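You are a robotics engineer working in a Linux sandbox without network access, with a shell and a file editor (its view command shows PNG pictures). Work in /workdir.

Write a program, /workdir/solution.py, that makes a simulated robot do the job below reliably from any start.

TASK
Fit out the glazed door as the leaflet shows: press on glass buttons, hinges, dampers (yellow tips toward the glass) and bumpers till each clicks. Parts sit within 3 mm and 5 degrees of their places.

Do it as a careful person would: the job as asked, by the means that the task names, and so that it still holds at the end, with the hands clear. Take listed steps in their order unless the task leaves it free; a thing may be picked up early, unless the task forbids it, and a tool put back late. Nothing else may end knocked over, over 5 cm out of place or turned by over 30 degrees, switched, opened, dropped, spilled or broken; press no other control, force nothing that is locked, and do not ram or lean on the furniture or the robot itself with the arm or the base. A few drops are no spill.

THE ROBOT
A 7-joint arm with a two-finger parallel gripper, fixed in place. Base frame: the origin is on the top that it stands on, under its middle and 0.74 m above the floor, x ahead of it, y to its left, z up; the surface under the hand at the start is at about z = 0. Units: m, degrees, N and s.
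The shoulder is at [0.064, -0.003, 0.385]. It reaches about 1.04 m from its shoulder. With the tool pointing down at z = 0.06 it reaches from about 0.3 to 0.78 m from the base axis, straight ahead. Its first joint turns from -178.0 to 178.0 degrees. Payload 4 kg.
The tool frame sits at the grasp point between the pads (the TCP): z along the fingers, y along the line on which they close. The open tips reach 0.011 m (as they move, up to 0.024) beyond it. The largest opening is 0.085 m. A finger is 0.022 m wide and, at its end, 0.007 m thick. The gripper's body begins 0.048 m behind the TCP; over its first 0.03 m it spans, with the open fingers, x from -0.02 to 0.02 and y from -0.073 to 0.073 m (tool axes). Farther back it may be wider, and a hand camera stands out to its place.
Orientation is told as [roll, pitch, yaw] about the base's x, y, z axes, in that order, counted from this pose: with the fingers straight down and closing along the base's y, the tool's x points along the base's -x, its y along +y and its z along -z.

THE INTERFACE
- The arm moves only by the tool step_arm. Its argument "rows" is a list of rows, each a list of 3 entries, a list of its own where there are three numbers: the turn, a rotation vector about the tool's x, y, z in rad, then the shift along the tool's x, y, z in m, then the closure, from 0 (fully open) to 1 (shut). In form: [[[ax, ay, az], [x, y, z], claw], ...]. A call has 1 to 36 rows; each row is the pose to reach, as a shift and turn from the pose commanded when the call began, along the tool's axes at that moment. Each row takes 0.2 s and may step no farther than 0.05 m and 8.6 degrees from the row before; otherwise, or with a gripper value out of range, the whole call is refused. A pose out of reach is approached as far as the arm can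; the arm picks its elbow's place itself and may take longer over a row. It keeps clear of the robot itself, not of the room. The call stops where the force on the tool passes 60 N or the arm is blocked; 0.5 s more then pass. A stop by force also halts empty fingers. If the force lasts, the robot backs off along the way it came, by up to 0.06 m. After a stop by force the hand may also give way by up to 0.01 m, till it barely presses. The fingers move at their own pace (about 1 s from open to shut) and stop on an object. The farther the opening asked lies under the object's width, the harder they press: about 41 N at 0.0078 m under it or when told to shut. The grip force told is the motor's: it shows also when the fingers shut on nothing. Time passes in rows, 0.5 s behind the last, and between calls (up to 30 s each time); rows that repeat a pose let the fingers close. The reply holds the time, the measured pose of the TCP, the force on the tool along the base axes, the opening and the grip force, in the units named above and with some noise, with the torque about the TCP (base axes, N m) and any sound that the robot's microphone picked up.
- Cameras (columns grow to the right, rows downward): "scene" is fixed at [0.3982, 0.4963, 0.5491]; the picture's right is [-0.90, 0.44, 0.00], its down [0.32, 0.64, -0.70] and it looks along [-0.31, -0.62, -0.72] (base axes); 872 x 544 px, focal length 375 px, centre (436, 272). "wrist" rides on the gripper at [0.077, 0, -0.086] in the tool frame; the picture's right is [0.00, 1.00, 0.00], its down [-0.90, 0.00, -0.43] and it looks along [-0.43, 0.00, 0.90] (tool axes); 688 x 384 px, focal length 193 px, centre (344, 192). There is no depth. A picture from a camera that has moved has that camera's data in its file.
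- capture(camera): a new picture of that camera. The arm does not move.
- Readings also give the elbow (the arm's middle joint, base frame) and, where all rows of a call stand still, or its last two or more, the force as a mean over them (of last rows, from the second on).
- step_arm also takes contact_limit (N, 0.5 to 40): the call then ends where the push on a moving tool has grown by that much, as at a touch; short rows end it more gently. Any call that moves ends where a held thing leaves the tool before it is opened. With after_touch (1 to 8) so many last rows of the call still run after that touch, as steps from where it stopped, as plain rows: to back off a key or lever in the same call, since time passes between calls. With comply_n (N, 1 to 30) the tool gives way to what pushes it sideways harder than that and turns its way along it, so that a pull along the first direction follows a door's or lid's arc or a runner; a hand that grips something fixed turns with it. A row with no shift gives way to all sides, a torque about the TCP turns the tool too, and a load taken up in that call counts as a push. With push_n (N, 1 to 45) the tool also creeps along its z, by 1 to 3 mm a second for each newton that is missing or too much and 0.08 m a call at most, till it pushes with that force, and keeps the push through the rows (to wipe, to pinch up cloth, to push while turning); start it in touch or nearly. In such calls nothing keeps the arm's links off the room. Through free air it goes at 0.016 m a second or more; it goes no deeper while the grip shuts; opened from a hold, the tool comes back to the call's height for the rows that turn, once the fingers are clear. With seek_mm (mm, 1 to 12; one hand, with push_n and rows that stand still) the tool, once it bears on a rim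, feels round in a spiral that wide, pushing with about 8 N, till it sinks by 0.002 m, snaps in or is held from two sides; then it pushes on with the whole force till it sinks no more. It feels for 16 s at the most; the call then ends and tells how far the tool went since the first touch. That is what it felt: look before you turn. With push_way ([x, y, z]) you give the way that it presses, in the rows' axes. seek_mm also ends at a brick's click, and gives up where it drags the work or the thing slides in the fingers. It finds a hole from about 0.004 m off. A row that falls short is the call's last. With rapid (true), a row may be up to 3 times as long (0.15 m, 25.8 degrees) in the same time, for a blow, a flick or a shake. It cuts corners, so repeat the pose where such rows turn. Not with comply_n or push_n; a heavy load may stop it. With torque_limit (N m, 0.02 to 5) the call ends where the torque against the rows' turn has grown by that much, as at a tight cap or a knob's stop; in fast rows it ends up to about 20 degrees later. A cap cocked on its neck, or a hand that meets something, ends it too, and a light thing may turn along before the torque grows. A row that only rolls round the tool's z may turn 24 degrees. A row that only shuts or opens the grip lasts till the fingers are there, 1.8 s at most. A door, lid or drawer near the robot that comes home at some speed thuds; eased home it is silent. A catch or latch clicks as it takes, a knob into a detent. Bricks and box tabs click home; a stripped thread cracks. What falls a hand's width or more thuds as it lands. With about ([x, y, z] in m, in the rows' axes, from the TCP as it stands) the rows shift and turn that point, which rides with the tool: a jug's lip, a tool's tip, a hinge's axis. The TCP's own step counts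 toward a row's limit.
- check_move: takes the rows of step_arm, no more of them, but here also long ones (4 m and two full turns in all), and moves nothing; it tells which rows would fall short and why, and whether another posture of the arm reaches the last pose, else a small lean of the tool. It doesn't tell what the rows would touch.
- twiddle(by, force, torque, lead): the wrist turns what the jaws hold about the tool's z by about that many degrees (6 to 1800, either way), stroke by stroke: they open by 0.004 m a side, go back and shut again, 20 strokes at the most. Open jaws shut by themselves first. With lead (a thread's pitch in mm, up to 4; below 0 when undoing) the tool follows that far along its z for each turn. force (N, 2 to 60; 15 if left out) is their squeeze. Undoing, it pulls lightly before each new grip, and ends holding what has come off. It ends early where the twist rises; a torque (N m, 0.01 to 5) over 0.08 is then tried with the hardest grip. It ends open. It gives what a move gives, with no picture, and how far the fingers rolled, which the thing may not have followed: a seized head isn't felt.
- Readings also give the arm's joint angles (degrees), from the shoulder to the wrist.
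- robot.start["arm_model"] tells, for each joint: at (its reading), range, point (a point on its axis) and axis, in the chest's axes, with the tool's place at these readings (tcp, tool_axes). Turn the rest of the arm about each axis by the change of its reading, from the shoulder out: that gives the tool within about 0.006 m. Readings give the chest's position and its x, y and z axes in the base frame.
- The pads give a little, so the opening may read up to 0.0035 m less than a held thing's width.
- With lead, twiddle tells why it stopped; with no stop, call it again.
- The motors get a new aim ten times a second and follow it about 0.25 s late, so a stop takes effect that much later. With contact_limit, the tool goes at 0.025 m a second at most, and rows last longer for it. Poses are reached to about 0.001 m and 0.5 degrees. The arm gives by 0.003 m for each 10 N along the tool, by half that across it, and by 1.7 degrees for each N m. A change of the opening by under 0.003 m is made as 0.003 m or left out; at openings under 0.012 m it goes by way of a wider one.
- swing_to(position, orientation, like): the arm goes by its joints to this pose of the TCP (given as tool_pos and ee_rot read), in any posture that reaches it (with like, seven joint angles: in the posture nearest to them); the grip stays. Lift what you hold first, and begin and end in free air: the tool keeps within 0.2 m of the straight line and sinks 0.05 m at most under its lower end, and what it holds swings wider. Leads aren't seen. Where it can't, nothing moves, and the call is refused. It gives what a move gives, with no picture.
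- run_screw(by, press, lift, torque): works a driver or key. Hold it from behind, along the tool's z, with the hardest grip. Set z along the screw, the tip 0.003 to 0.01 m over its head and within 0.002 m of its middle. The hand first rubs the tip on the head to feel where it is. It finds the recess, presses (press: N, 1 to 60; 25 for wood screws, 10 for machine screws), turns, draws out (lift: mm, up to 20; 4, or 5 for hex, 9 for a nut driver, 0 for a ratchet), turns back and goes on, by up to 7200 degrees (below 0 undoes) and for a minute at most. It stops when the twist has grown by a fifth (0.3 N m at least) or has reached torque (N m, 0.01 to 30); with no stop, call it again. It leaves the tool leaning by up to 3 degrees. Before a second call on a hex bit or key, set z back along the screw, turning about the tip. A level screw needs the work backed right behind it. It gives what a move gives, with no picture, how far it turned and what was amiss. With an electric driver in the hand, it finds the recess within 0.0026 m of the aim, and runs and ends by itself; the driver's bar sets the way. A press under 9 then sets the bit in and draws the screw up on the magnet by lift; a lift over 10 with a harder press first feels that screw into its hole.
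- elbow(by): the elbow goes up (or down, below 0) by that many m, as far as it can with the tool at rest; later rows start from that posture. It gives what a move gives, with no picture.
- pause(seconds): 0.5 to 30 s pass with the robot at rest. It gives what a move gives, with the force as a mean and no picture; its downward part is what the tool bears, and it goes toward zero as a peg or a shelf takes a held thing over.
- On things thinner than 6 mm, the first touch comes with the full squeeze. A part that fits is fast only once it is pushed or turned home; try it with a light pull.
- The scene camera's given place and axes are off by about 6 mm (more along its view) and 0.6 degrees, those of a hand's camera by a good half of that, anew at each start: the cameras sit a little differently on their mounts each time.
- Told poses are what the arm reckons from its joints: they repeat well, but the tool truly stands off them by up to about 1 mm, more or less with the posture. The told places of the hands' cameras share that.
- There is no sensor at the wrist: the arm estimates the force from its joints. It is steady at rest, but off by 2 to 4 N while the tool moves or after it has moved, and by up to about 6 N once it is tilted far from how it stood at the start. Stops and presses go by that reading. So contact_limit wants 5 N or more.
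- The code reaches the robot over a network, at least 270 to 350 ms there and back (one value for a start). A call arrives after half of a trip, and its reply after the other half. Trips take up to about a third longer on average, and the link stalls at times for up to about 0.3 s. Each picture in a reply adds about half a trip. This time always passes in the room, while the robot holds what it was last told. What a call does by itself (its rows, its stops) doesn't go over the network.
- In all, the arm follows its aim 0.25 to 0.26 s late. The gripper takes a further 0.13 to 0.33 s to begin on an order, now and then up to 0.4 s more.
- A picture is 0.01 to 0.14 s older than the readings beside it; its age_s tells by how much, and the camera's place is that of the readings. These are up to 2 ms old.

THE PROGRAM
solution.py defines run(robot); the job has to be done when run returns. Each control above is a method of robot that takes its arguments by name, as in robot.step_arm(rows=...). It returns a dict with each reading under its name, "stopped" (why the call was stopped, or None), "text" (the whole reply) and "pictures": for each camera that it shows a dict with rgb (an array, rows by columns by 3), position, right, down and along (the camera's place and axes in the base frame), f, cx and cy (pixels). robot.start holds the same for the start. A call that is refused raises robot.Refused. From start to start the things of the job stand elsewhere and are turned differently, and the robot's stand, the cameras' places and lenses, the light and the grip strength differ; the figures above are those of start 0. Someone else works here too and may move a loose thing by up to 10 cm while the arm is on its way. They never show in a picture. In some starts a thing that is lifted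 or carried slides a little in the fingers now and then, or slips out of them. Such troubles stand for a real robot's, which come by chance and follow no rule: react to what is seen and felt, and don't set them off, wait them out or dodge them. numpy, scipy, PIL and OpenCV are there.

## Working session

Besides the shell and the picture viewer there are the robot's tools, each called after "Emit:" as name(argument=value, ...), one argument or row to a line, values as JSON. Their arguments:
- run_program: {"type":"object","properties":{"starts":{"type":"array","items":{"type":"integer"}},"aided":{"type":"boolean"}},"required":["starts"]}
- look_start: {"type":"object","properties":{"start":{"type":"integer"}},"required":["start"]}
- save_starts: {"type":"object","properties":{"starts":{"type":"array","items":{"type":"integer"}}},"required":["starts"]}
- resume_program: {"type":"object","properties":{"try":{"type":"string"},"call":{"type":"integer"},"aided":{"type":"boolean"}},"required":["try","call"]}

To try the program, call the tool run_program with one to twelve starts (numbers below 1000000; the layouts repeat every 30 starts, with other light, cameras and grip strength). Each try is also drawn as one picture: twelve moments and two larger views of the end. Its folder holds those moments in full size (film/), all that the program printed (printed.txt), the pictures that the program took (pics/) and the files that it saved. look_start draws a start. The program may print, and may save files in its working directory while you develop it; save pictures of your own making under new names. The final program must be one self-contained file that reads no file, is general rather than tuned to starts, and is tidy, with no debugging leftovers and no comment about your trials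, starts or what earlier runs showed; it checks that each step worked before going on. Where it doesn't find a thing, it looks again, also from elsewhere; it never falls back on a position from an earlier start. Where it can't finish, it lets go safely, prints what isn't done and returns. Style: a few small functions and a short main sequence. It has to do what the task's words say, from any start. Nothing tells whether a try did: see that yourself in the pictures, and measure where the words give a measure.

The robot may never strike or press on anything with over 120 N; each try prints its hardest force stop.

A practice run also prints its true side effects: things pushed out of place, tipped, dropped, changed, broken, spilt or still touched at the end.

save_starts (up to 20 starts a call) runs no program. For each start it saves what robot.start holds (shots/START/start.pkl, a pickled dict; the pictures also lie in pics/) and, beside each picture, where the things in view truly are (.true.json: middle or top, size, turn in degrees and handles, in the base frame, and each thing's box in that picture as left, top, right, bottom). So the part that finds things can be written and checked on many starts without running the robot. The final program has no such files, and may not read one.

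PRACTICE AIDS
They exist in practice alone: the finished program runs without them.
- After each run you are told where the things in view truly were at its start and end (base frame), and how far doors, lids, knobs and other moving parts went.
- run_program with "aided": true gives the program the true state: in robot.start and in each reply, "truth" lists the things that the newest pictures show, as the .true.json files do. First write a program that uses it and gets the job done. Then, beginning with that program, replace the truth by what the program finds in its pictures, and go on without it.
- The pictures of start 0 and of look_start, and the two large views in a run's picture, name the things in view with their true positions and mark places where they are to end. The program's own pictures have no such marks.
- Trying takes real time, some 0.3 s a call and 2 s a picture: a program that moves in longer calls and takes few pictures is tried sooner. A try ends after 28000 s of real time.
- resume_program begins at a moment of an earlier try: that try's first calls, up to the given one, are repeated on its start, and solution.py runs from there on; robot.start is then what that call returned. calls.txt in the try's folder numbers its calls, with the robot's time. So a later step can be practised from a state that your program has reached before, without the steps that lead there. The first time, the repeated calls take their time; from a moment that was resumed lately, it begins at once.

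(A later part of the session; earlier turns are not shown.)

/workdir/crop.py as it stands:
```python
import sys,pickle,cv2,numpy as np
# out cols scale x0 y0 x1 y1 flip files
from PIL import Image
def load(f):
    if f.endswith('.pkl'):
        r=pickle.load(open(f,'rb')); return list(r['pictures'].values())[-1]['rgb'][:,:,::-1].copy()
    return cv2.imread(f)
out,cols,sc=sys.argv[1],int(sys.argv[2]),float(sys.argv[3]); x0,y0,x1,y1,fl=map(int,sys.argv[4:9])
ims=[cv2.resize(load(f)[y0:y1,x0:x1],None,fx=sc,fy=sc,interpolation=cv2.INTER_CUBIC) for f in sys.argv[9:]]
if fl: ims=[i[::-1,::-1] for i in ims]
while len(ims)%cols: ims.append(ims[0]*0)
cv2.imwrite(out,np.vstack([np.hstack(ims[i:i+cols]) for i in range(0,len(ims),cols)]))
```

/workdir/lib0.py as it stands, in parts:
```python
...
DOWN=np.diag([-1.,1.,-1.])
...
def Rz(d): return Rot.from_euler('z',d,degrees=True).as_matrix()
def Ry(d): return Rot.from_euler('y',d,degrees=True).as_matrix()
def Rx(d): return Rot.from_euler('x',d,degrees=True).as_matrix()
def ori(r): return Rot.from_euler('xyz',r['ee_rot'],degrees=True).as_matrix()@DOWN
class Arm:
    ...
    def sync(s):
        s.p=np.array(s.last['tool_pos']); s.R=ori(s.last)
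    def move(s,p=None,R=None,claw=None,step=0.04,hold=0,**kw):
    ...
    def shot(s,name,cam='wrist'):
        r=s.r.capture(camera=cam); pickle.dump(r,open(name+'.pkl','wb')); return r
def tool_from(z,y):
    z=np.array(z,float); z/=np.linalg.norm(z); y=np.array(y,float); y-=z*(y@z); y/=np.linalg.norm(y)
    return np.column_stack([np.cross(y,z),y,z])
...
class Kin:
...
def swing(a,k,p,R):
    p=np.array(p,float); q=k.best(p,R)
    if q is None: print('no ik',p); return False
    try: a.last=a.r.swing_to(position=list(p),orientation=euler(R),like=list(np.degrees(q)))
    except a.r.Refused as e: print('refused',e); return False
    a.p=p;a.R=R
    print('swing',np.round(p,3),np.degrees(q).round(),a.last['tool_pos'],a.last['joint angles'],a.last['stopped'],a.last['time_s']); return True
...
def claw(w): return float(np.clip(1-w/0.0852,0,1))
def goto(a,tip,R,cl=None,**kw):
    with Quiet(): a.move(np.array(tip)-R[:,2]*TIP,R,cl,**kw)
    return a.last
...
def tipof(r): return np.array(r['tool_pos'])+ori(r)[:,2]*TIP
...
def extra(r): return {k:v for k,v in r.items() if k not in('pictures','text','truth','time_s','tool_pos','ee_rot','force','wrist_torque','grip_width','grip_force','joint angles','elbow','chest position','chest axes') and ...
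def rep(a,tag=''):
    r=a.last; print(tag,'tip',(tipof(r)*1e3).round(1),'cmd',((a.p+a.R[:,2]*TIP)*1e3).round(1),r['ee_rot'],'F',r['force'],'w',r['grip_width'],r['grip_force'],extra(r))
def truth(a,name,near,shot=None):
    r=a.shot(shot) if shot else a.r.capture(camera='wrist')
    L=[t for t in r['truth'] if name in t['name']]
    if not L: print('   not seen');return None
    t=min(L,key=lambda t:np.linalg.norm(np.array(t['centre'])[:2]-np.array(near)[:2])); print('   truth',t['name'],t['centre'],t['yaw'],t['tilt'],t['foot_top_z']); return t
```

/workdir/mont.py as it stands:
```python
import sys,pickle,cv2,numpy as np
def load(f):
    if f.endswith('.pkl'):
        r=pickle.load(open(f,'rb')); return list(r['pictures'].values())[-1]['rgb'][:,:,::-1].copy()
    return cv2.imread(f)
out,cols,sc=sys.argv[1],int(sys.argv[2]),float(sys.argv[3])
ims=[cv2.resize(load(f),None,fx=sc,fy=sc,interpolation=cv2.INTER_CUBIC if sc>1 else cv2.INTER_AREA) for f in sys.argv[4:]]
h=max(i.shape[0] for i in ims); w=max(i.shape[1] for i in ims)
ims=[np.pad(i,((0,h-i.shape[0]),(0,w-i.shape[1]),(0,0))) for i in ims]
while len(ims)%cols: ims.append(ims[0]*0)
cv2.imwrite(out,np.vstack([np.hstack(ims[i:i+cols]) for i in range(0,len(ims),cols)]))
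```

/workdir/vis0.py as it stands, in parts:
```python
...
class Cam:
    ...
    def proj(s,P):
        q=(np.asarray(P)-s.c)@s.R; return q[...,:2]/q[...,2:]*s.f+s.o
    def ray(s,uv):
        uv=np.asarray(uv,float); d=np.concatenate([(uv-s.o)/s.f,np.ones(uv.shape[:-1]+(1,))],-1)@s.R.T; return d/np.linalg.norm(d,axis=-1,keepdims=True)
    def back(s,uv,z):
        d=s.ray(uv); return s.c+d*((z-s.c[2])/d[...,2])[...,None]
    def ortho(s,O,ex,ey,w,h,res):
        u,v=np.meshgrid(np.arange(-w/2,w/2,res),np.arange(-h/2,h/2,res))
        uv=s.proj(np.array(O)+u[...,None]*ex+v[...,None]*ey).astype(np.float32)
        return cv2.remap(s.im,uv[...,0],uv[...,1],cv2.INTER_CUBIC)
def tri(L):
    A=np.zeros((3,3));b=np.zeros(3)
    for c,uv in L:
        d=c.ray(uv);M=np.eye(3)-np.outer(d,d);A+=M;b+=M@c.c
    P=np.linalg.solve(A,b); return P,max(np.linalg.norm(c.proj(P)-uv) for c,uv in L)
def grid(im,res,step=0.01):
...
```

```bash
cd /workdir; d=runs/007_start1; sed 's/{.mean force[^}]*}//' $d/printed.txt | cut -c1-150 | sed -n 5,36p; python3 crop.py v/a.jpg 2 1.2 130 60 760 420 0 $d/side{0,1,2,3}.pkl;  python3 crop.py v/b.jpg 5 2.2 274 120 414 300 0 $d/b{0,1,2,3,4}.pkl
```

```text
swing [0.385 0.379 0.389] [ 89.  43.   3. 120. -88. -88. 146.] [0.3846, 0.3795, 0.3889] [90.3, 43.4, 3.8, 119.9, -88.5, -86.8, 146.3] None 25.1
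8.192449569702148
8.971556425094604
move [0.3848 0.3792 0.3893] -> [0.3846, 0.3784, 0.3883] [90.5, -69.6, -90.2] [1.4, -0.5, 0.6] 0.03 None [] [97.8, 44.1, 14.3, 120.8, -90.0, -79.9, 175
swing [ 0.4  -0.25  0.25] [-26.  26.  14. 105.  -8.  50. -46.] [0.3998, -0.25, 0.2493] [-25.3, 26.1, 15.8, 105.2, -9.2, 50.0, -44.3] None 40.0
13.112879514694214
 tip [ 360.  -264.5   39. ] cmd [ 360.1 -264.9   38.5] [-0.1, -0.1, 90.2] F [-0.4, -0.8, 0.9] w 0.0 33.1 {}
 tip [ 360.1 -264.7   37.3] cmd [ 360.1 -264.9   37.5] [-0.1, -0.2, 90.2] F [-0.4, -1.0, 1.7] w 0.0 33.0 
 tip [ 360.1 -264.6   36.4] cmd [ 360.1 -264.9   36.5] [-0.1, -0.2, 90.2] F [-0.2, -1.3, 2.1] w 0.0 33.4 
 tip [ 360.1 -264.8   35.2] cmd [ 360.1 -264.9   35.5] [-0.1, -0.2, 90.2] F [-0.4, -0.8, 2.5] w 0.0 33.2 
 tip [ 360.1 -264.7   34. ] cmd [ 360.1 -264.9   34.5] [-0.1, -0.2, 90.2] F [-0.6, -0.6, 1.8] w 0.0 33.5 
 tip [ 360.3 -265.    33.9] cmd [ 360.1 -264.9   33.5] [-0.1, -0.1, 90.2] F [-0.4, -0.4, 4.3] w 0.0 32.5 
 tip [ 360.3 -265.    33.8] cmd [ 360.1 -264.9   32.5] [-0.1, -0.1, 90.2] F [-0.9, 0.0, 7.4] w 0.0 32.5 
 tip [ 360.3 -265.    33.8] cmd [ 360.1 -264.9   31.5] [-0.1, -0.1, 90.2] F [-1.4, 0.4, 9.8] w 0.0 32.5 
 tip [ 455.  -346.8   12.8] cmd [ 455.1 -347.2   13.6] [0.0, 0.1, 90.0] F [-0.3, -0.1, 2.3] w 0.0449 0.0 {}
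move [ 0.4551 -0.3472  0.0376] -> [0.4546, -0.3474, 0.0372] [0.0, 0.1, 90.0] [-0.2, 0.0, 1.8] 0.0256 None [] [-35.4, 57.7, 10.2, 89.9, -15.5, 33.8, -3
 tip [ 454.6 -347.4   13.2] cmd [ 455.1 -347.2   13.6] [0.0, 0.1, 90.0] F [-0.2, 0.0, 1.8] w 0.0256 42.8 
   truth glass button [0.455, -0.347, 0.01] -37.0 0 [0.0, 0.02]
   truth glass button [0.405, -0.239, 0.046] -37.0 0 [0.037, 0.056]
 tip [ 405.  -239.2   48.6] cmd [ 405.2 -239.3   48.9] [0.0, 0.1, 90.0] F [0.7, 0.3, 1.4] w 0.0256 42.7 
 tip [ 405.2 -239.2   47.8] cmd [ 405.2 -239.3   47.9] [0.0, 0.1, 90.0] F [0.4, 0.4, 1.7] w 0.0256 42.9 
 tip [ 405.3 -239.5   47.3] cmd [ 405.2 -239.3   46.9] [0.0, 0.1, 90.0] F [0.4, 0.2, 2.6] w 0.0256 42.8 
 tip [ 405.3 -239.5   47.3] cmd [ 405.2 -239.3   45.9] [0.0, 0.1, 90.0] F [0.1, 0.4, 4.3] w 0.0256 42.7 
 tip [ 405.3 -239.5   47.3] cmd [ 405.2 -239.3   44.9] [0.0, 0.0, 90.0] F [-0.4, 0.7, 6.6] w 0.0256 42.8 
 tip [ 405.3 -239.5   47.3] cmd [ 405.2 -239.3   43.9] [0.0, 0.0, 90.0] F [-0.9, 0.9, 8.8] w 0.0256 42.6 
 tip [ 405.3 -239.5   47.3] cmd [ 405.2 -239.3   42.9] [0.0, 0.0, 90.0] F [-1.3, 1.2, 11.1] w 0.0256 42.6 
 tip [ 405.4 -239.6   47.3] cmd [ 405.2 -239.3   41.9] [0.0, 0.0, 90.0] F [-1.9, 1.5, 13.3] w 0.0256 43.1 
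 tip [ 405.4 -239.6   47.3] cmd [ 405.2 -239.3   40.9] [0.0, 0.0, 90.0] F [-2.3, 1.8, 15.6] w 0.0256 43.0 
 tip [ 405.4 -239.6   47.3] cmd [ 405.2 -239.3   39.9] [0.0, 0.0, 90.0] F [-2.8, 2.1, 17.8] w 0.0256 43.1 
 tip [ 405.5 -239.7   47.3] cmd [ 405.2 -239.3   38.9] [0.0, -0.1, 90.0] F [-3.3, 2.3, 20.1] w 0.0256 42.9 
 tip [ 405.5 -239.7   47.3] cmd [ 405.2 -239.3   37.9] [0.1, -0.1, 90.0] F [-3.7, 2.6, 22.3] w 0.0256 43.0 
 tip [ 405.6 -239.8   47.3] cmd [ 405.2 -239.3   36.9] [0.1, -0.1, 90.0] F [-4.2, 2.9, 24.6] w 0.0256 42.9 
```

View /workdir/v/a.jpg

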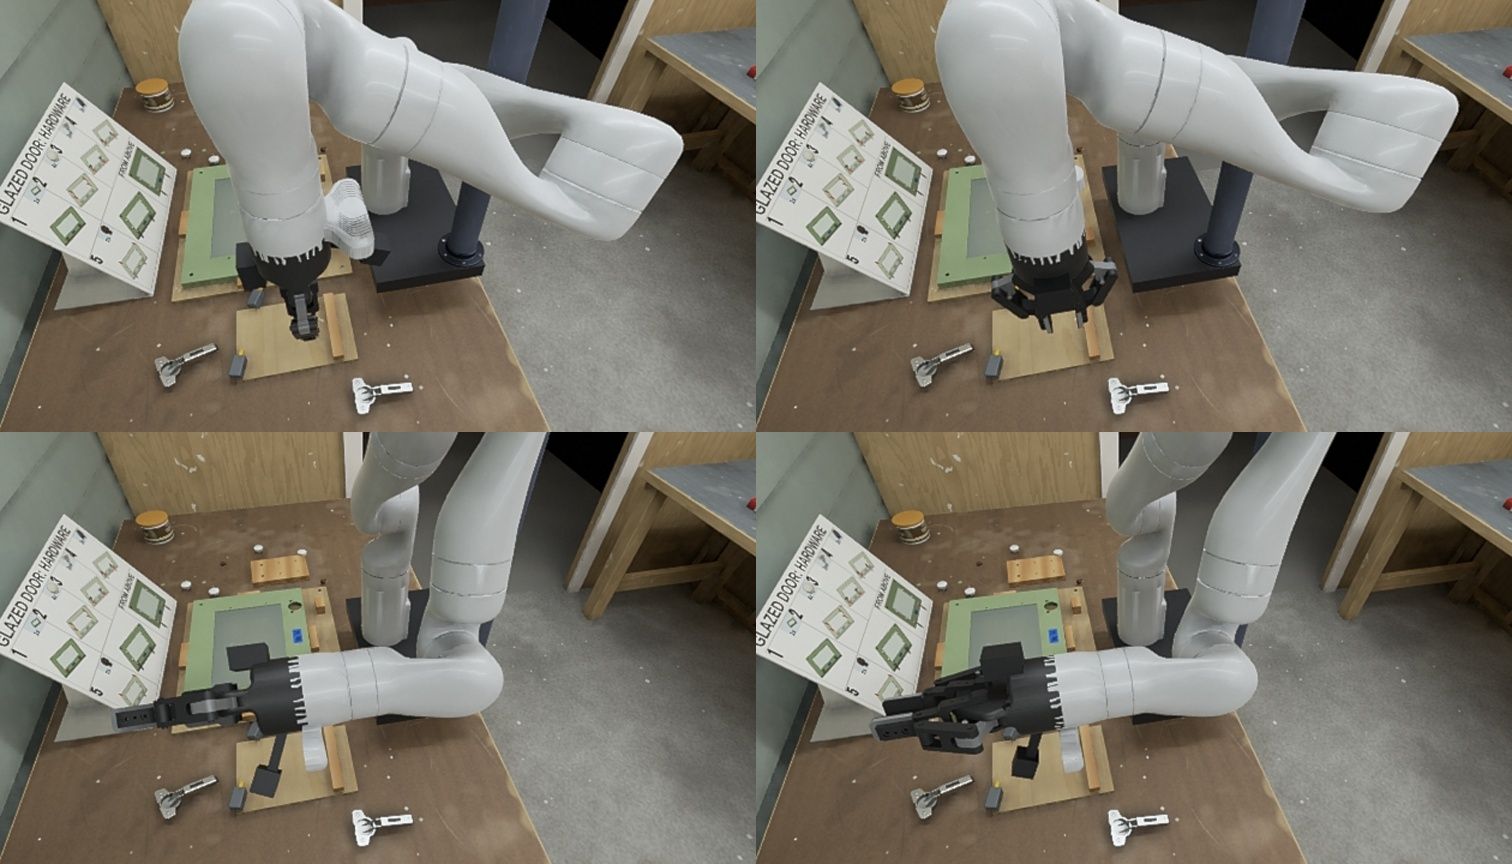

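View /workdir/v/b.jpg

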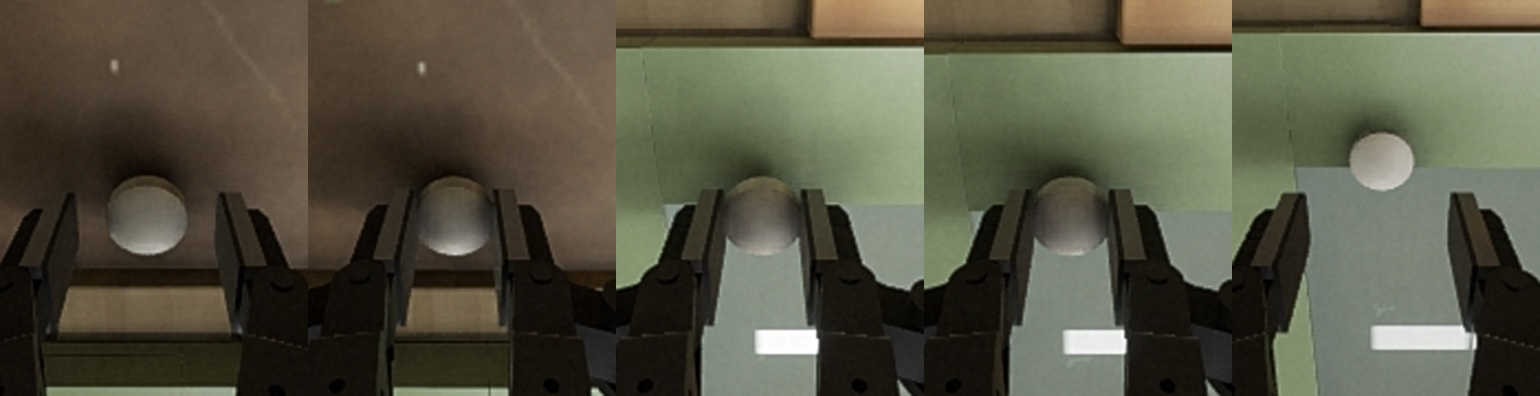

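```bash
cd /workdir; cat > t.py <<'E'
from vis0 import *
d='runs/007_start1/'
C=Cam(d+'side2.pkl',name='scene'); R=Rot.from_euler('xyz',[0,0,0]).as_matrix()
sc=C.r['pictures']['scene']; c=sc['position']+0.42*sc['along']; R=tool_from([1,0,0],-sc['along']); p=c+[.22,0,0]
im=grid(C.ortho(p-R[:,2]*.16,R[:,2],R[:,0],.44,.24,.0005),.0005,.02)
ims=[]
for s in (1,13,16,4):
    C=Cam(f'shots/{s}/start.pkl',name='scene')
    ims.append(grid(C.ortho([0,0,.1],np.array([1,0,0]),np.array([0,-1,0]),.44,.44,.002),.002,.05))
cv2.imwrite('v/a.png',np.vstack([im,np.hstack(ims)])[...,::-1])
E
python3 t.py
```

```text
(no output)
```

View /workdir/v/a.png

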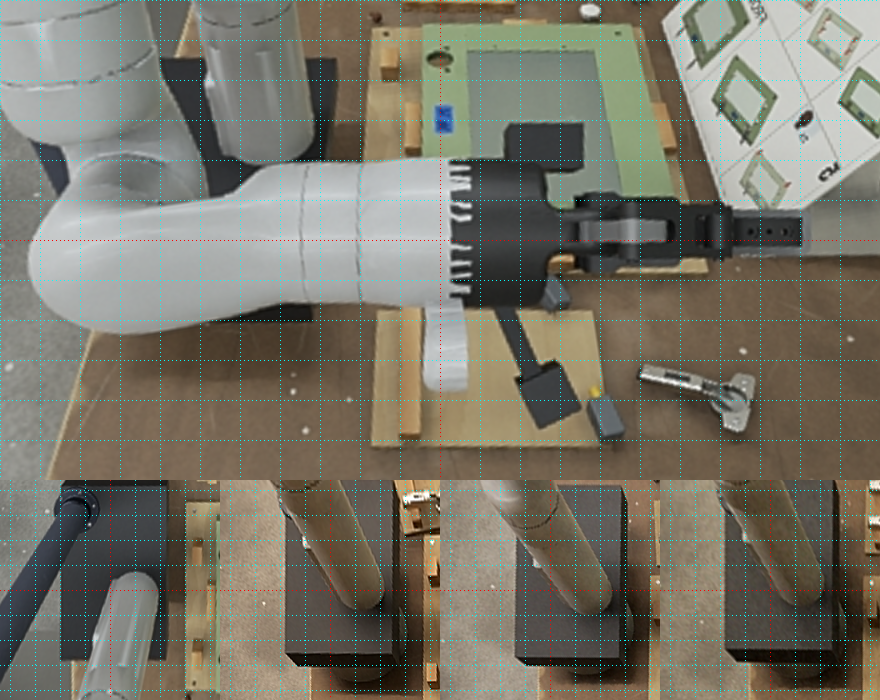

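```bash
cd /workdir; cat >> lib0.py <<'E'
def go(a,tip,R,cl=None,n=1,**kw):
    for i in range(n):
        a.sync(); goto(a,tip,R,cl,hold=1,**kw)
def grip(a,c):
    a.claw=c; a.last=a.r.step_arm(rows=[[[0,0,0],[0,0,0],c]]); a.sync()
def still(a,n=4,**kw):
    a.last=a.r.step_arm(rows=[[[0,0,0],[0,0,0],a.claw]]*n,**kw); a.sync()
def steps(a,n,dz=.001,fmax=35):
    for i in range(n):
        d=list(ori(a.last).T@[0,0,-dz]); a.last=a.r.step_arm(rows=[[[0,0,0],d,a.claw]]*3); a.sync()
        r=a.last; e=extra(r); e.pop('mean force',0); print('    ',(tipof(r)*1e3).round(1),r['force'],e)
        if r['force'][2]>fmax: break
E
cat lib0.py > solution.py; cat >> solution.py <<'E'
def run(robot):
    a=Arm(robot); k=Kin(robot.start)
    R=Rz(90)@DOWN
    a.move([0.42,-0.3,0.25],R,claw(.045))
    def pick(p,R,w):
        go(a,[p[0],p[1],0.09],R,claw(w)); go(a,p,R,n=2); grip(a,1); rep(a,'picked'); go(a,[p[0],p[1],0.09],R)
    pick([0.455,-0.347,0.013],R,.045)
    go(a,[0.405+.0015,-0.24,0.052],R,n=2); go(a,[0.405+.0015,-0.24,0.048],R)
    t=a.last['time_s']; still(a,push_n=12,seek_mm=3); rep(a,'seek'); print(a.last['time_s']-t); truth(a,'button',[.405,-.24])
    steps(a,14); truth(a,'button',[.405,-.24])
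    grip(a,claw(.04)); go(a,[0.405,-0.24,0.09],R); truth(a,'button',[.405,-.24],'b')
    pick([0.33,-0.543,0.013],R,.045)
    go(a,[0.315,-0.24+.0025,0.052],R,n=2); go(a,[0.315,-0.24+.0025,0.048],R)
    t=a.last['time_s']; still(a,push_n=30,seek_mm=4); rep(a,'seek'); print(a.last['time_s']-t); truth(a,'button',[.315,-.24])
    grip(a,claw(.04)); go(a,[0.315,-0.24,0.12],R); truth(a,'button',[.315,-.24],'b2')
    # hinge
    Rh=Rz(-66)@Rx(13); c=np.array([.48,.254,.011]); g=np.array([0,-.004,.003])
    Rt=tool_from(-Rh[:,2],Rh[:,0]); Rt=Rt if (Rt[:,0]@Rh[:,1])>0 else tool_from(-Rh[:,2],-Rh[:,0])
    go(a,[0.4,0,0.25],R); swing(a,k,c+[0,0,.2],Rt)
    pick(c+Rh@g,Rt,.04); a.shot('h0')
    Rd=Rz(-90); Rp=Rd@Rh.T@Rt; cup=np.array([.36-.1175,-.1+.115,.034]); tip=cup+Rd@(g-[0,.032,-.003])
    go(a,[0.4,0.2,0.2],Rt); swing(a,k,tip+[0,0,.15],Rp); go(a,tip+[0,0,.016],Rp,n=2); rep(a); truth(a,'hinge',cup,'h1')
    go(a,tip+[0,0,.013],Rp); still(a,push_n=12,seek_mm=3); rep(a,'seek'); truth(a,'hinge',cup,'h2')
    steps(a,16,fmax=40); truth(a,'hinge',cup,'h3')
    grip(a,claw(.04)); go(a,tip+[0,0,.06],Rp); truth(a,'hinge',cup,'h4')
E
```

```text
(no output)
```

Emit:
run_program(
  starts=[1],
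  aided=true,
)

```text
start 1: the program ran to its end; ended at 152 s after 77 calls; force stops 0; side effects: none; picture: runs/008_start1/film.png
truly, at the start (base frame, m): glass button middle [0.2, -0.479, 0.018], turned 9.0 degrees; glass button middle [0.33, -0.543, 0.01], turned -114.0 degrees; glass button middle [0.533, -0.393, 0.01], turned 6.0 degrees; glass button middle [0.455, -0.347, 0.01], turned -37.0 degrees; cup hinge middle [0.145, 0.382, 0.011], turned -90.0 degrees; cup hinge middle [0.48, 0.254, 0.011], turned -66.0 degrees; clip-on damper middle [0.388, 0.283, 0.018], turned 165.0 degrees; clip-on damper middle [0.353, 0.14, 0.014], turned 158.0 degrees; door bumper middle [0.435, -0.492, 0.007], turned 171.0 degrees; peg block middle [0.272, -0.419, 0.009], turned -88.0 degrees; glazed door middle [0.36, -0.1, 0.025], turned -90.0 degrees; leaflet middle [0.657, -0.127, 0.133], turned -91.0 degrees
truly, at the end (base frame, m): glass button middle [0.2, -0.479, 0.018], turned 9.0 degrees; glass button middle [0.314, -0.239, 0.034], turned -114.0 degrees; glass button middle [0.533, -0.393, 0.01], turned 6.0 degrees; cup hinge middle [0.145, 0.382, 0.011], turned -90.0 degrees; cup hinge middle [0.29, 0.138, 0.013], turned -105.0 degrees; clip-on damper middle [0.388, 0.283, 0.018], turned 165.0 degrees; clip-on damper middle [0.365, 0.14, 0.013], turned 170.0 degrees; door bumper middle [0.153, -0.344, 0.007], turned -136.0 degrees; hinge board middle [0.285, 0.235, 0.012], turned -90.0 degrees; glazed door middle [0.359, -0.099, 0.025], turned -90.0 degrees; leaflet middle [0.657, -0.127, 0.133], turned -91.0 degrees
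3] w 0.026 42.4 {'mean force': [-0.17, 0.54, 0.34]}
seek tip [ 313.1 -239.7   36.5] cmd [ 313.1 -239.7   36.5] [-0.2, 0.4, 90.0] F [0.2, -0.8, 3.6] w 0.026 42.8 {'stopped': 'stopped in row 4: it sank and bears again, or is held from two sides; the commanded pose is now the measured one', 'mean force': [-0.33, 0.57, 9.99], 'the tool went since the first touch': [-0.0018, -0.0019, -0.0109], 'heard': 'snap', 'stopped in row 4': 'it sank and bears again, or is held from two sides; the commanded pose is now the measured one'}
16.700000000000003
   truth glass button [0.314, -0.239, 0.034] -114.0 0 [0.024, 0.044]
   truth glass button [0.314, -0.239, 0.034] -114.0 0 [0.024, 0.044]
swing [0.48  0.254 0.211] [ 34.  30.   3. 108.   0.  29.  -8.] [0.4804, 0.2542, 0.2106] [33.6, 30.4, 2.2, 108.0, 1.2, 28.7, -8.6] None 92.9
picked tip [475.8 252.3  13.5] cmd [475.8 252.3  13.5] [0.0, 12.8, -155.9] F [-0.7, -0.8, 1.5] w 0.016 42.0 {'mean force': [-0.74, -0.52, 1.48]}
no ik [0.2065 0.015  0.19  ]
 tip [295.8  99.1 121.2] cmd [206.5  15.   56. ] [-0.8, 5.3, -169.4] F [-0.6, 1.2, 0.2] w 0.016 42.7 {'out of reach, approached as far as the arm can': 'row 1 (row 1: joint 4 at its end (1 is at the shoulder); short by 0.033 m and 3.0 degrees)'}
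   truth cup hinge [0.298, 0.1, 0.113] -79.0 2 [0.096, 0.13]
seek tip [297.2  98.3 101.9] cmd [297.2  98.3 101.9] [-0.3, 5.1, -169.4] F [-0.2, 0.6, 2.2] w 0.016 43.5 {'mean force': [-0.17, 0.59, 2.06], 'out of reach, approached as far as the arm can': 'row 4 (row 4: joint 4 at its end (1 is at the shoulder); short by 0.0 m and 0.0 degrees)'}
   truth cup hinge [0.3, 0.099, 0.094] -79.0 2 [0.077, 0.11]
     [298.1  98.6 100.7] [0.0, -0.7, 0.5] {}
     [297.6  98.5 100.1] [0.1, -0.7, 0.5] {}
     [297.8  98.3  98.9] [-0.1, 0.2, 1.5] {}
     [297.7  98.5  97.6] [-0.4, 0.5, 0.2] {}
     [297.9  98.4  97.2] [-1.6, 1.2, 0.5] {}
     [297.8  98.4  95.8] [-1.3, 1.1, 1.0] {}
     [298.2  98.3  94.9] [-0.3, 0.5, 0.3] {}
     [297.9  98.3  93.6] [-0.2, -0.4, 1.3] {}
     [298.   98.3  93.1] [-0.2, -0.2, 1.4] {}
     [298.   98.5  92. ] [0.3, -0.4, 1.7] {}
     [298.4  97.9  91.1] [0.5, 1.7, 1.2] {}
     [298.6  98.2  90. ] [0.4, 0.3, 2.0] {}
     [298.7  98.6  89. ] [-0.2, -0.3, 1.2] {}
     [298.8  98.7  88. ] [-0.6, -0.3, 2.0] {}
     [298.9  98.8  87.9] [-0.6, -0.3, 2.0] {}
     [299.   98.6  86.5] [0.0, -0.8, 2.4] {}
   truth cup hinge [0.301, 0.1, 0.078] -79.0 2 [0.061, 0.094]
   truth cup hinge [0.29, 0.138, 0.013] -105.0 26 [-0.023, 0.049]
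```

```bash
cd /workdir; d=$(ls -d runs/* | tail -1); echo $d; head -c 3500 $d/printed.txt
```

```text
runs/008_start1
move [ 0.42 -0.3   0.25] -> [0.42, -0.2996, 0.2499] [0.1, -0.2, 90.3] [-1.0, -1.4, 2.3] 0.0452 None [] [-50.9, 32.3, -16.6, 95.0, 10.7, 54.5, -59.2]
picked tip [ 455.3 -346.7   13. ] cmd [ 455.3 -346.7   13. ] [0.0, 0.0, 90.1] F [-0.5, -0.4, 2.3] w 0.0256 42.7 {'mean force': [-0.57, -0.46, 2.07]}
seek tip [ 404.5 -239.4   36.7] cmd [ 404.5 -239.4   36.7] [-0.5, 0.6, 90.1] F [-0.8, -1.6, 4.6] w 0.0256 43.0 {'stopped': 'stopped in row 4: it sank and bears again, or is held from two sides; the commanded pose is now the measured one', 'mean force': [-0.46, 0.95, 9.18], 'the tool went since the first touch': [-0.0022, 0.0008, -0.0102], 'heard': 'snap', 'stopped in row 4': 'it sank and bears again, or is held from two sides; the commanded pose is now the measured one'}
11.8
   truth glass button [0.405, -0.239, 0.034] -37.0 0 [0.024, 0.044]
     [ 404.5 -239.3   36.7] [-2.1, -0.5, 5.6] {}
     [ 404.5 -239.3   36.7] [-2.6, -0.2, 8.0] {}
     [ 404.5 -239.3   36.7] [-3.3, 0.2, 10.4] {}
     [ 404.5 -239.3   36.7] [-3.7, 0.5, 12.6] {}
     [ 404.5 -239.4   36.7] [-4.0, 0.7, 14.8] {}
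     [ 404.5 -239.4   36.7] [-4.4, 1.1, 17.1] {}
     [ 404.5 -239.4   36.7] [-4.8, 1.4, 19.4] {}
     [ 404.5 -239.4   36.7] [-5.1, 1.8, 21.8] {}
     [ 404.6 -239.4   36.7] [-5.5, 2.1, 24.0] {}
     [ 404.6 -239.4   36.7] [-5.8, 2.5, 26.3] {}
     [ 404.5 -239.4   36.6] [-6.1, 2.9, 28.5] {}
     [ 404.5 -239.4   36.6] [-6.6, 3.1, 30.8] {}
     [ 404.5 -239.3   36.6] [-7.0, 3.6, 33.0] {}
     [ 404.5 -239.3   36.6] [-7.3, 4.0, 35.1] {}
   truth glass button [0.405, -0.239, 0.034] -36.0 0 [0.024, 0.044]
   truth glass button [0.405, -0.239, 0.034] -36.0 0 [0.024, 0.044]
picked tip [ 330.6 -543.1   13.4] cmd [ 330.6 -543.1   13.4] [-0.2, 0.2, 89.6] F [-0.2, 0.6, 0.3] w 0.026 42.4 {'mean force': [-0.17, 0.54, 0.34]}
seek tip [ 313.1 -239.7   36.5] cmd [ 313.1 -239.7   36.5] [-0.2, 0.4, 90.0] F [0.2, -0.8, 3.6] w 0.026 42.8 {'stopped': 'stopped in row 4: it sank and bears again, or is held from two sides; the commanded pose is now the measured one', 'mean force': [-0.33, 0.57, 9.99], 'the tool went since the first touch': [-0.0018, -0.0019, -0.0109], 'heard': 'snap', 'stopped in row 4': 'it sank and bears again, or is held from two sides; the commanded pose is now the measured one'}
16.700000000000003
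   truth glass button [0.314, -0.239, 0.034] -114.0 0 [0.024, 0.044]
   truth glass button [0.314, -0.239, 0.034] -114.0 0 [0.024, 0.044]
swing [0.48  0.254 0.211] [ 34.  30.   3. 108.   0.  29.  -8.] [0.4804, 0.2542, 0.2106] [33.6, 30.4, 2.2, 108.0, 1.2, 28.7, -8.6] None 92.9
picked tip [475.8 252.3  13.5] cmd [475.8 252.3  13.5] [0.0, 12.8, -155.9] F [-0.7, -0.8, 1.5] w 0.016 42.0 {'mean force': [-0.74, -0.52, 1.48]}
no ik [0.2065 0.015  0.19  ]
 tip [295.8  99.1 121.2] cmd [206.5  15.   56. ] [-0.8, 5.3, -169.4] F [-0.6, 1.2, 0.2] w 0.016 42.7 {'out of reach, approached as far as the arm can': 'row 1 (row 1: joint 4 at its end (1 is at the shoulder); short by 0.033 m and 3.0 degrees)'}
   truth cup hinge [0.298, 0.1, 0.113] -79.0 2 [0.096, 0.13]
seek tip [297.2  98.3 101.9] cmd [297.2  98.3 101.9] [-0.3, 5.1, -169.4] F [-0.2, 0.6, 2.2] w 0.016 43.5 {'mean force': [-0.17, 0.59, 2.06], 'out of reach, approached as far as the arm can': 'row 4 (row 4: joint 4 at its end (1 is at the shoulder); short by 0.0 m and 0.0 degrees)'}
   truth cup hinge [0.3, 0.099, 0.094] -79.0 2 [0.077, 0.11]
     [298.1  98.6 100.7] [0.0, -0.7, 0.5] {}
     [297.6  98.5 100.1] [0.1, -0.7, 0.5] 
```

```bash
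cd /workdir; cat lib0.py > solution.py; cat >> solution.py <<'E'
def run(robot):
    a=Arm(robot); k=Kin(robot.start)
    Rd=Rz(-45); c=np.array([.325,.184,0])
    i=0
    for (x,y,z,yaw,tilt) in ((0,0.05,0.16,90,0),(0,0.05,0.12,180,0),(0,0.03,0.16,270,0)):
        R=Rd@Rz(yaw)@DOWN
        swing(a,k,c+Rd@[x,y,0.25],R); go(a,c+Rd@[x,y,z],R); a.shot(f'door{i}'); i+=1;go(a,c+Rd@[x,y,.2],R)
    i=0
    for (p,yaw,tilt) in (([.17,.17,.07],180,40),([.17,.05,.07],180,40),([.17,-.12,.06],180,40),([.13,.28,.06],230,40),([.0,.32,.1],270,40),([.2,.15,.15],200,20)):
        R=Rz(yaw)@Ry(-tilt)@DOWN
        h=np.array(p)-R[:,2]*.12
        if swing(a,k,h,R):
            go(a,p,R); rep(a); a.shot(f'plate{i}'); go(a,h+[0,0,.05],R)
        i+=1
E
```

```text
(no output)
```

Emit:
run_program(
  starts=[17],
  aided=true,
)

```text
start 17: the program ran to its end; ended at 80 s after 36 calls; force stops 0; side effects: none; picture: runs/009_start17/film.png
truly, at the start (base frame, m): glass button middle [0.635, -0.156, 0.01], turned -115.0 degrees; glass button middle [0.348, -0.16, 0.01], turned -22.0 degrees; glass button middle [0.413, -0.05, 0.008], turned 30.0 degrees; glass button middle [0.425, -0.268, 0.01], turned -133.0 degrees; cup hinge middle [0.105, 0.433, 0.014], turned -143.0 degrees; cup hinge middle [0.011, 0.292, 0.023], turned -48.0 degrees; clip-on damper middle [0.064, 0.364, 0.018], turned 77.0 degrees; clip-on damper middle [-0.089, 0.464, 0.01], turned 148.0 degrees; door bumper middle [0.535, 0.028, 0.007], turned -13.0 degrees; door bumper middle [0.615, -0.007, 0.007], turned 16.0 degrees; peg block middle [0.502, -0.099, 0.009], turned -45.0 degrees; glazed door middle [0.325, 0.184, 0.025], turned -45.0 degrees; leaflet middle [0.558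, 0.372, 0.133], turned -48.0 degrees
truly, at the end (base frame, m): glass button middle [0.635, -0.156, 0.01], turned -115.0 degrees; glass button middle [0.348, -0.16, 0.01], turned -22.0 degrees; glass button middle [0.413, -0.05, 0.008], turned 30.0 degrees; glass button middle [0.425, -0.268, 0.01], turned -133.0 degrees; cup hinge middle [0.105, 0.433, 0.014], turned -143.0 degrees; cup hinge middle [0.011, 0.292, 0.023], turned -48.0 degrees; clip-on damper middle [0.064, 0.364, 0.018], turned 77.0 degrees; clip-on damper middle [-0.089, 0.464, 0.01], turned 148.0 degrees; glazed door middle [0.325, 0.184, 0.025], turned -45.0 degrees; hinge board middle [0.016, 0.348, 0.012], turned -48.0 degrees; leaflet middle [0.558, 0.372, 0.133], turned -48.0 degrees
swing [0.36  0.219 0.25 ] [  48.   21.   15.  114.   -7.   46. -163.] [0.3606, 0.2194, 0.2498] [48.3, 20.6, 16.1, 114.3, -8.0, 46.1, -162.4] None 16.7
swing [0.36  0.219 0.25 ] [ 31.  21.  -7. 114.   3.  46. -84.] [0.3607, 0.2192, 0.2496] [31.8, 20.8, -5.4, 113.5, 2.6, 46.0, -83.7] None 25.1
swing [0.346 0.205 0.25 ] [ 33.  18.  -3. 117.   1.  44.   8.] [0.3463, 0.2055, 0.2496] [32.8, 18.4, -3.5, 117.4, 1.7, 44.1, 7.7] None 34.3
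swing [0.247 0.17  0.162] [ 21.  44.  -3. 112. -15.  62. -13.] [0.2474, 0.1698, 0.1618] [21.3, 44.4, -3.3, 111.6, -14.9, 62.1, -12.9] None 39.8
 tip [169.6 169.8  69.7] cmd [170. 170.  70.] [0.0, -40.0, -179.9] F [-0.1, -1.7, -0.5] w 0.0852 0.1 {}
swing [0.247 0.05  0.162] [  8.  42.   2. 118.  -6.  60.  -2.] [0.2466, 0.0497, 0.1621] [8.2, 42.3, 1.5, 118.2, -6.2, 59.4, -1.9] None 45.9
 tip [169.7  50.5  70.1] cmd [170.  50.  70.] [-0.3, -40.2, -179.7] F [-0.8, -0.9, -0.5] w 0.0852 0.0 {}
swing [ 0.247 -0.12   0.152] [-20.  45.  -3. 115.  15.  60.   4.] [0.2466, -0.1198, 0.1516] [-20.0, 44.9, -3.6, 115.2, 15.3, 60.0, 4.1] None 52.4
 tip [ 169.9 -119.9   60.2] cmd [ 170. -120.   60.] [0.2, -40.0, -180.0] F [-1.0, -0.4, -0.4] w 0.0852 0.1 {}
swing [0.18  0.339 0.152] [ 65.  55.   3.  84. -10.  81.  -7.] [0.1796, 0.3395, 0.1518] [64.1, 55.0, 1.8, 84.0, -9.7, 80.6, -7.6] None 61.3
 tip [129.4 279.5  59.6] cmd [130. 280.  60.] [0.0, -40.0, -130.0] F [-1.8, -2.2, -0.3] w 0.0852 0.1 {}
swing [0.    0.397 0.192] [96. 56.  2. 71. -5. 93. -4.] [-0.0003, 0.3975, 0.192] [96.5, 56.1, 1.5, 71.2, -4.5, 92.7, -3.7] None 68.0
 tip [1.000e-01 3.188e+02 9.930e+01] cmd [  0. 320. 100.] [0.0, -40.1, -89.9] F [-1.3, -1.0, 0.6] w 0.0852 0.1 {}
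swing [0.239 0.164 0.263] [ 39.  18.   4. 119.  -7.  62. -10.] [0.2392, 0.1638, 0.2632] [38.0, 17.9, 3.3, 119.4, -6.9, 62.2, -10.5] None 75.8
 tip [199.4 149.3 149.5] cmd [200. 150. 150.] [0.0, -20.1, -160.0] F [-1.4, -1.0, 0.0] w 0.0852 0.1 {}
```

```bash
cd /workdir; d=$(ls -d runs/* | tail -1); python3 mont.py v/a.png 2 1 $d/plate*.pkl; ls $d
```

```text
calls.txt
door0.pkl
door1.pkl
door2.pkl
film
film.png
pics
plate0.pkl
plate1.pkl
plate2.pkl
plate3.pkl
plate4.pkl
plate5.pkl
printed.txt
solution.py
```

View /workdir/v/a.png

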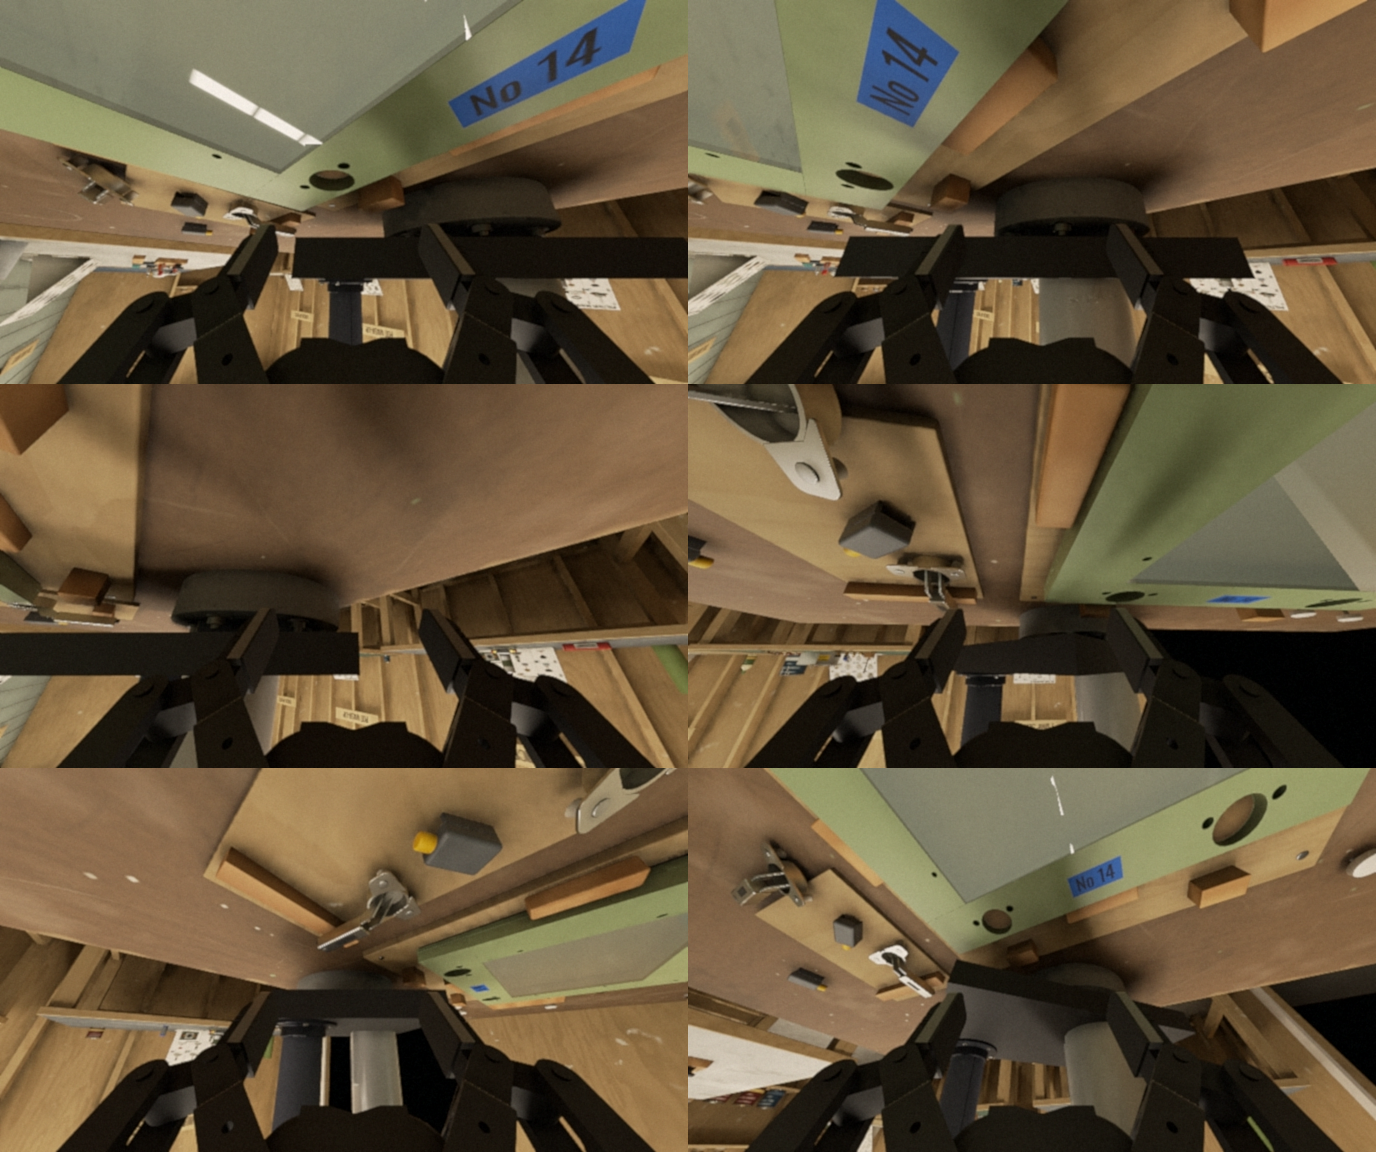

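```bash
cd /workdir; cat > t.py <<'E'
from vis0 import *
d='runs/009_start17/'
from scipy.optimize import least_squares
C=[Cam(d+f'plate{i}.pkl') for i in range(6)]
# calibrate on holes by nearest dark blob
H=np.array([[140,45],[140,-45],[-140,45],[-140,-45],[170,120],[-170,120],[137.5,-108],[92.5,-108],[-137.5,-108],[-92.5,-108]])/1e3
V=[Cam(d+f'door{i}.pkl') for i in range(3)]
def world(x): return np.c_[H,np.full(10,.0345)]@Rz(-45+x[9]).T+[.325+x[7],.184+x[8],0]
obs=[]
for v in V:
    g=v.im[...,1].astype(float)
    for j,uv in enumerate(v.proj(world(np.zeros(10)))):
        u,w=np.round(uv).astype(int)
        if not(12<u<676 and 12<w<200): continue
        p=g[w-8:w+9,u-8:u+9]; b=np.median(p); m=np.clip((b-p)/(b-p.min())-.3,0,1)
        if p.min()>.5*b or m.sum()>45: continue
        yy,xx=np.mgrid[w-8:w+9,u-8:u+9]; obs.append((v,j,np.array([(m*xx).sum(),(m*yy).sum()])/m.sum()))
f=lambda x:np.concatenate([Cam(v.r,x).proj(world(x)[j])-uv for v,j,uv in obs])
s=least_squares(f,np.zeros(10),loss='cauchy',f_scale=.5,x_scale=.001); x=s.x; print(len(obs),x.round(4),np.median(abs(f(x))))
np.save('cal17.npy',x)
C=[Cam(d+f'plate{i}.pkl',x) for i in range(6)]
for n,L in dict(flb=[(0,297,238),(1,160,238),(5,265,193)],flt=[(0,293,277),(1,147,277),(5,261,213)],frb=[(1,551,237),(2,357,249)],frt=[(1,565,277),(2,360,291)]).items():
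    P,e=tri([(C[i],np.array([u,v])) for i,u,v in L]); print(n,P.round(4),e)
print(C[4].back([[232,263]],.1))
for i,u0,u1,v in ((0,329,362,320),(4,278,323,310),(3,278,313,325)):
    a,b=C[i].ray([[u0,v],[u1,v]]); a=a[:2]/np.linalg.norm(a[:2]);b=b[:2]/np.linalg.norm(b[:2]); m=(a+b)/np.linalg.norm(a+b); print(C[i].c.round(4),m.round(4),np.arccos(a@m))
x=np.load('cal1.npy'); V=[Cam(f'runs/006_start1/door{i}.pkl',x) for i in (1,4,6,11)]
ex,ey=np.array([0,-1,0]),np.array([1,0,0])
ims=[grid(V[i].ortho(np.array([.36,-.1,z])+ex*cx+ey*cy,ex,-ey,.24,.12,.0004),.0004,.01) for i,z,cx,cy in ((0,.038,.11,-.17),(0,.015,.11,-.17),(0,.028,.11,-.17),(3,.028,.11,.12),(3,.015,.11,.12),(3,.028,.15,0))]
cv2.imwrite('v/a.png',np.vstack([np.hstack(ims[i:i+2]) for i in (0,2,4)])[...,::-1])
E
python3 t.py
```

```text
9 [-1.11000e-02  4.00000e-03  5.80000e-03  7.60000e-03  5.48000e-02
 -1.09300e-01  1.29303e+01  3.20000e-03 -3.30000e-03  7.00200e+00] 0.17526958744208798
flb [0.1101 0.2088 0.0778] 8.134076104497247
flt [0.1128 0.2042 0.1086] 9.60019599563561
frb [ 0.1417 -0.1305  0.0645] 10.79942622153085
frt [ 0.1391 -0.1344  0.0945] 10.439567493230134
[[-0.38393992 -0.42542637  0.1       ]]
[0.2917 0.1813 0.1057] [-0.9931 -0.117 ] 0.07169505025017996
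[-0.0116  0.442   0.1354] [-0.0815 -0.9967] 0.09635680650676429
[0.1994 0.3806 0.0954] [-0.7127 -0.7014] 0.0726399546941513
```

View /workdir/v/a.png

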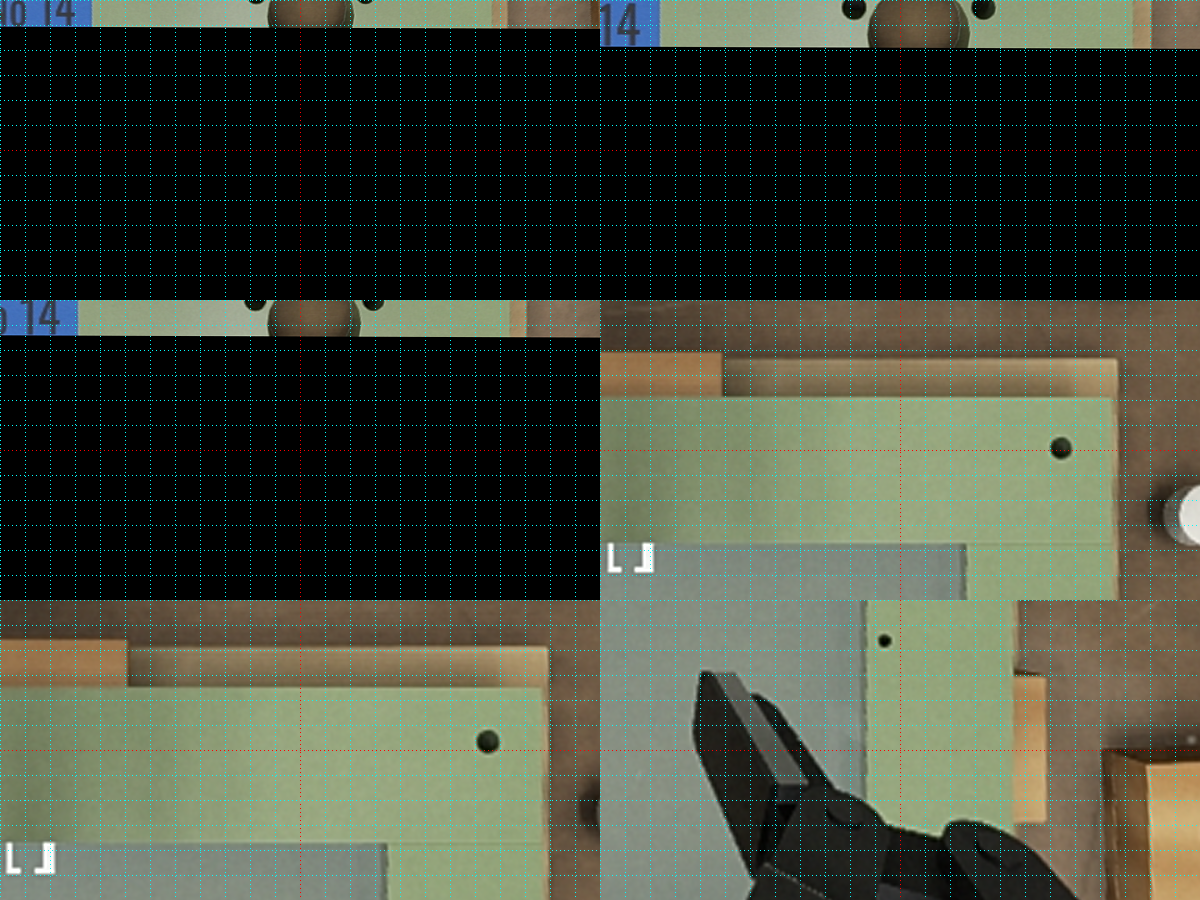

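```bash
cd /workdir; python3 - <<'E'
s=open('t.py').read()
s=s.replace("for v,j,uv in obs])","for v,j,uv in obs]+[x/np.array([.004]*3+[.006]*3+[1,.001,.001,.3])*.2])")
s=s[:s.index("x=np.load('cal1")]+'''
x=np.load('cal1.npy'); V=Cam('runs/004_start1/door2.pkl',x)
ex,ey=np.array([0,-1,0]),np.array([1,0,0])
ims=[grid(V.ortho(np.array([.36,-.1,z])+ex*cx+ey*cy,ex,-ey,.28,.12,.0005),.0005,.01) for z,cx,cy in ((.038,-.1,-.17),(.015,-.1,-.17))]
cv2.imwrite('v/a.png',np.hstack(ims)[...,::-1])
'''
open('t.py','w').write(s)
E
python3 t.py
```

```text
9 [-0.0043  0.0003  0.0038 -0.0061  0.0039  0.0003 -0.     -0.0006 -0.0001
  0.0619] 0.10697341910366731
flb [0.1187 0.218  0.0711] 2.946765314328563
flt [0.1222 0.2151 0.1027] 0.595702887103508
frb [ 0.1261 -0.1274  0.0708] 0.49963274793884277
frt [ 0.1222 -0.1291  0.1028] 0.654158381814577
[[-0.26463672 -0.0379744   0.1       ]]
[0.295  0.1745 0.1031] [-0.9999 -0.0134] 0.0721308174298096
[-0.0048  0.4453  0.1328] [-0.1822 -0.9833] 0.09649969456457853
[0.2068 0.3787 0.0928] [-0.7829 -0.6221] 0.07267969648312538
```

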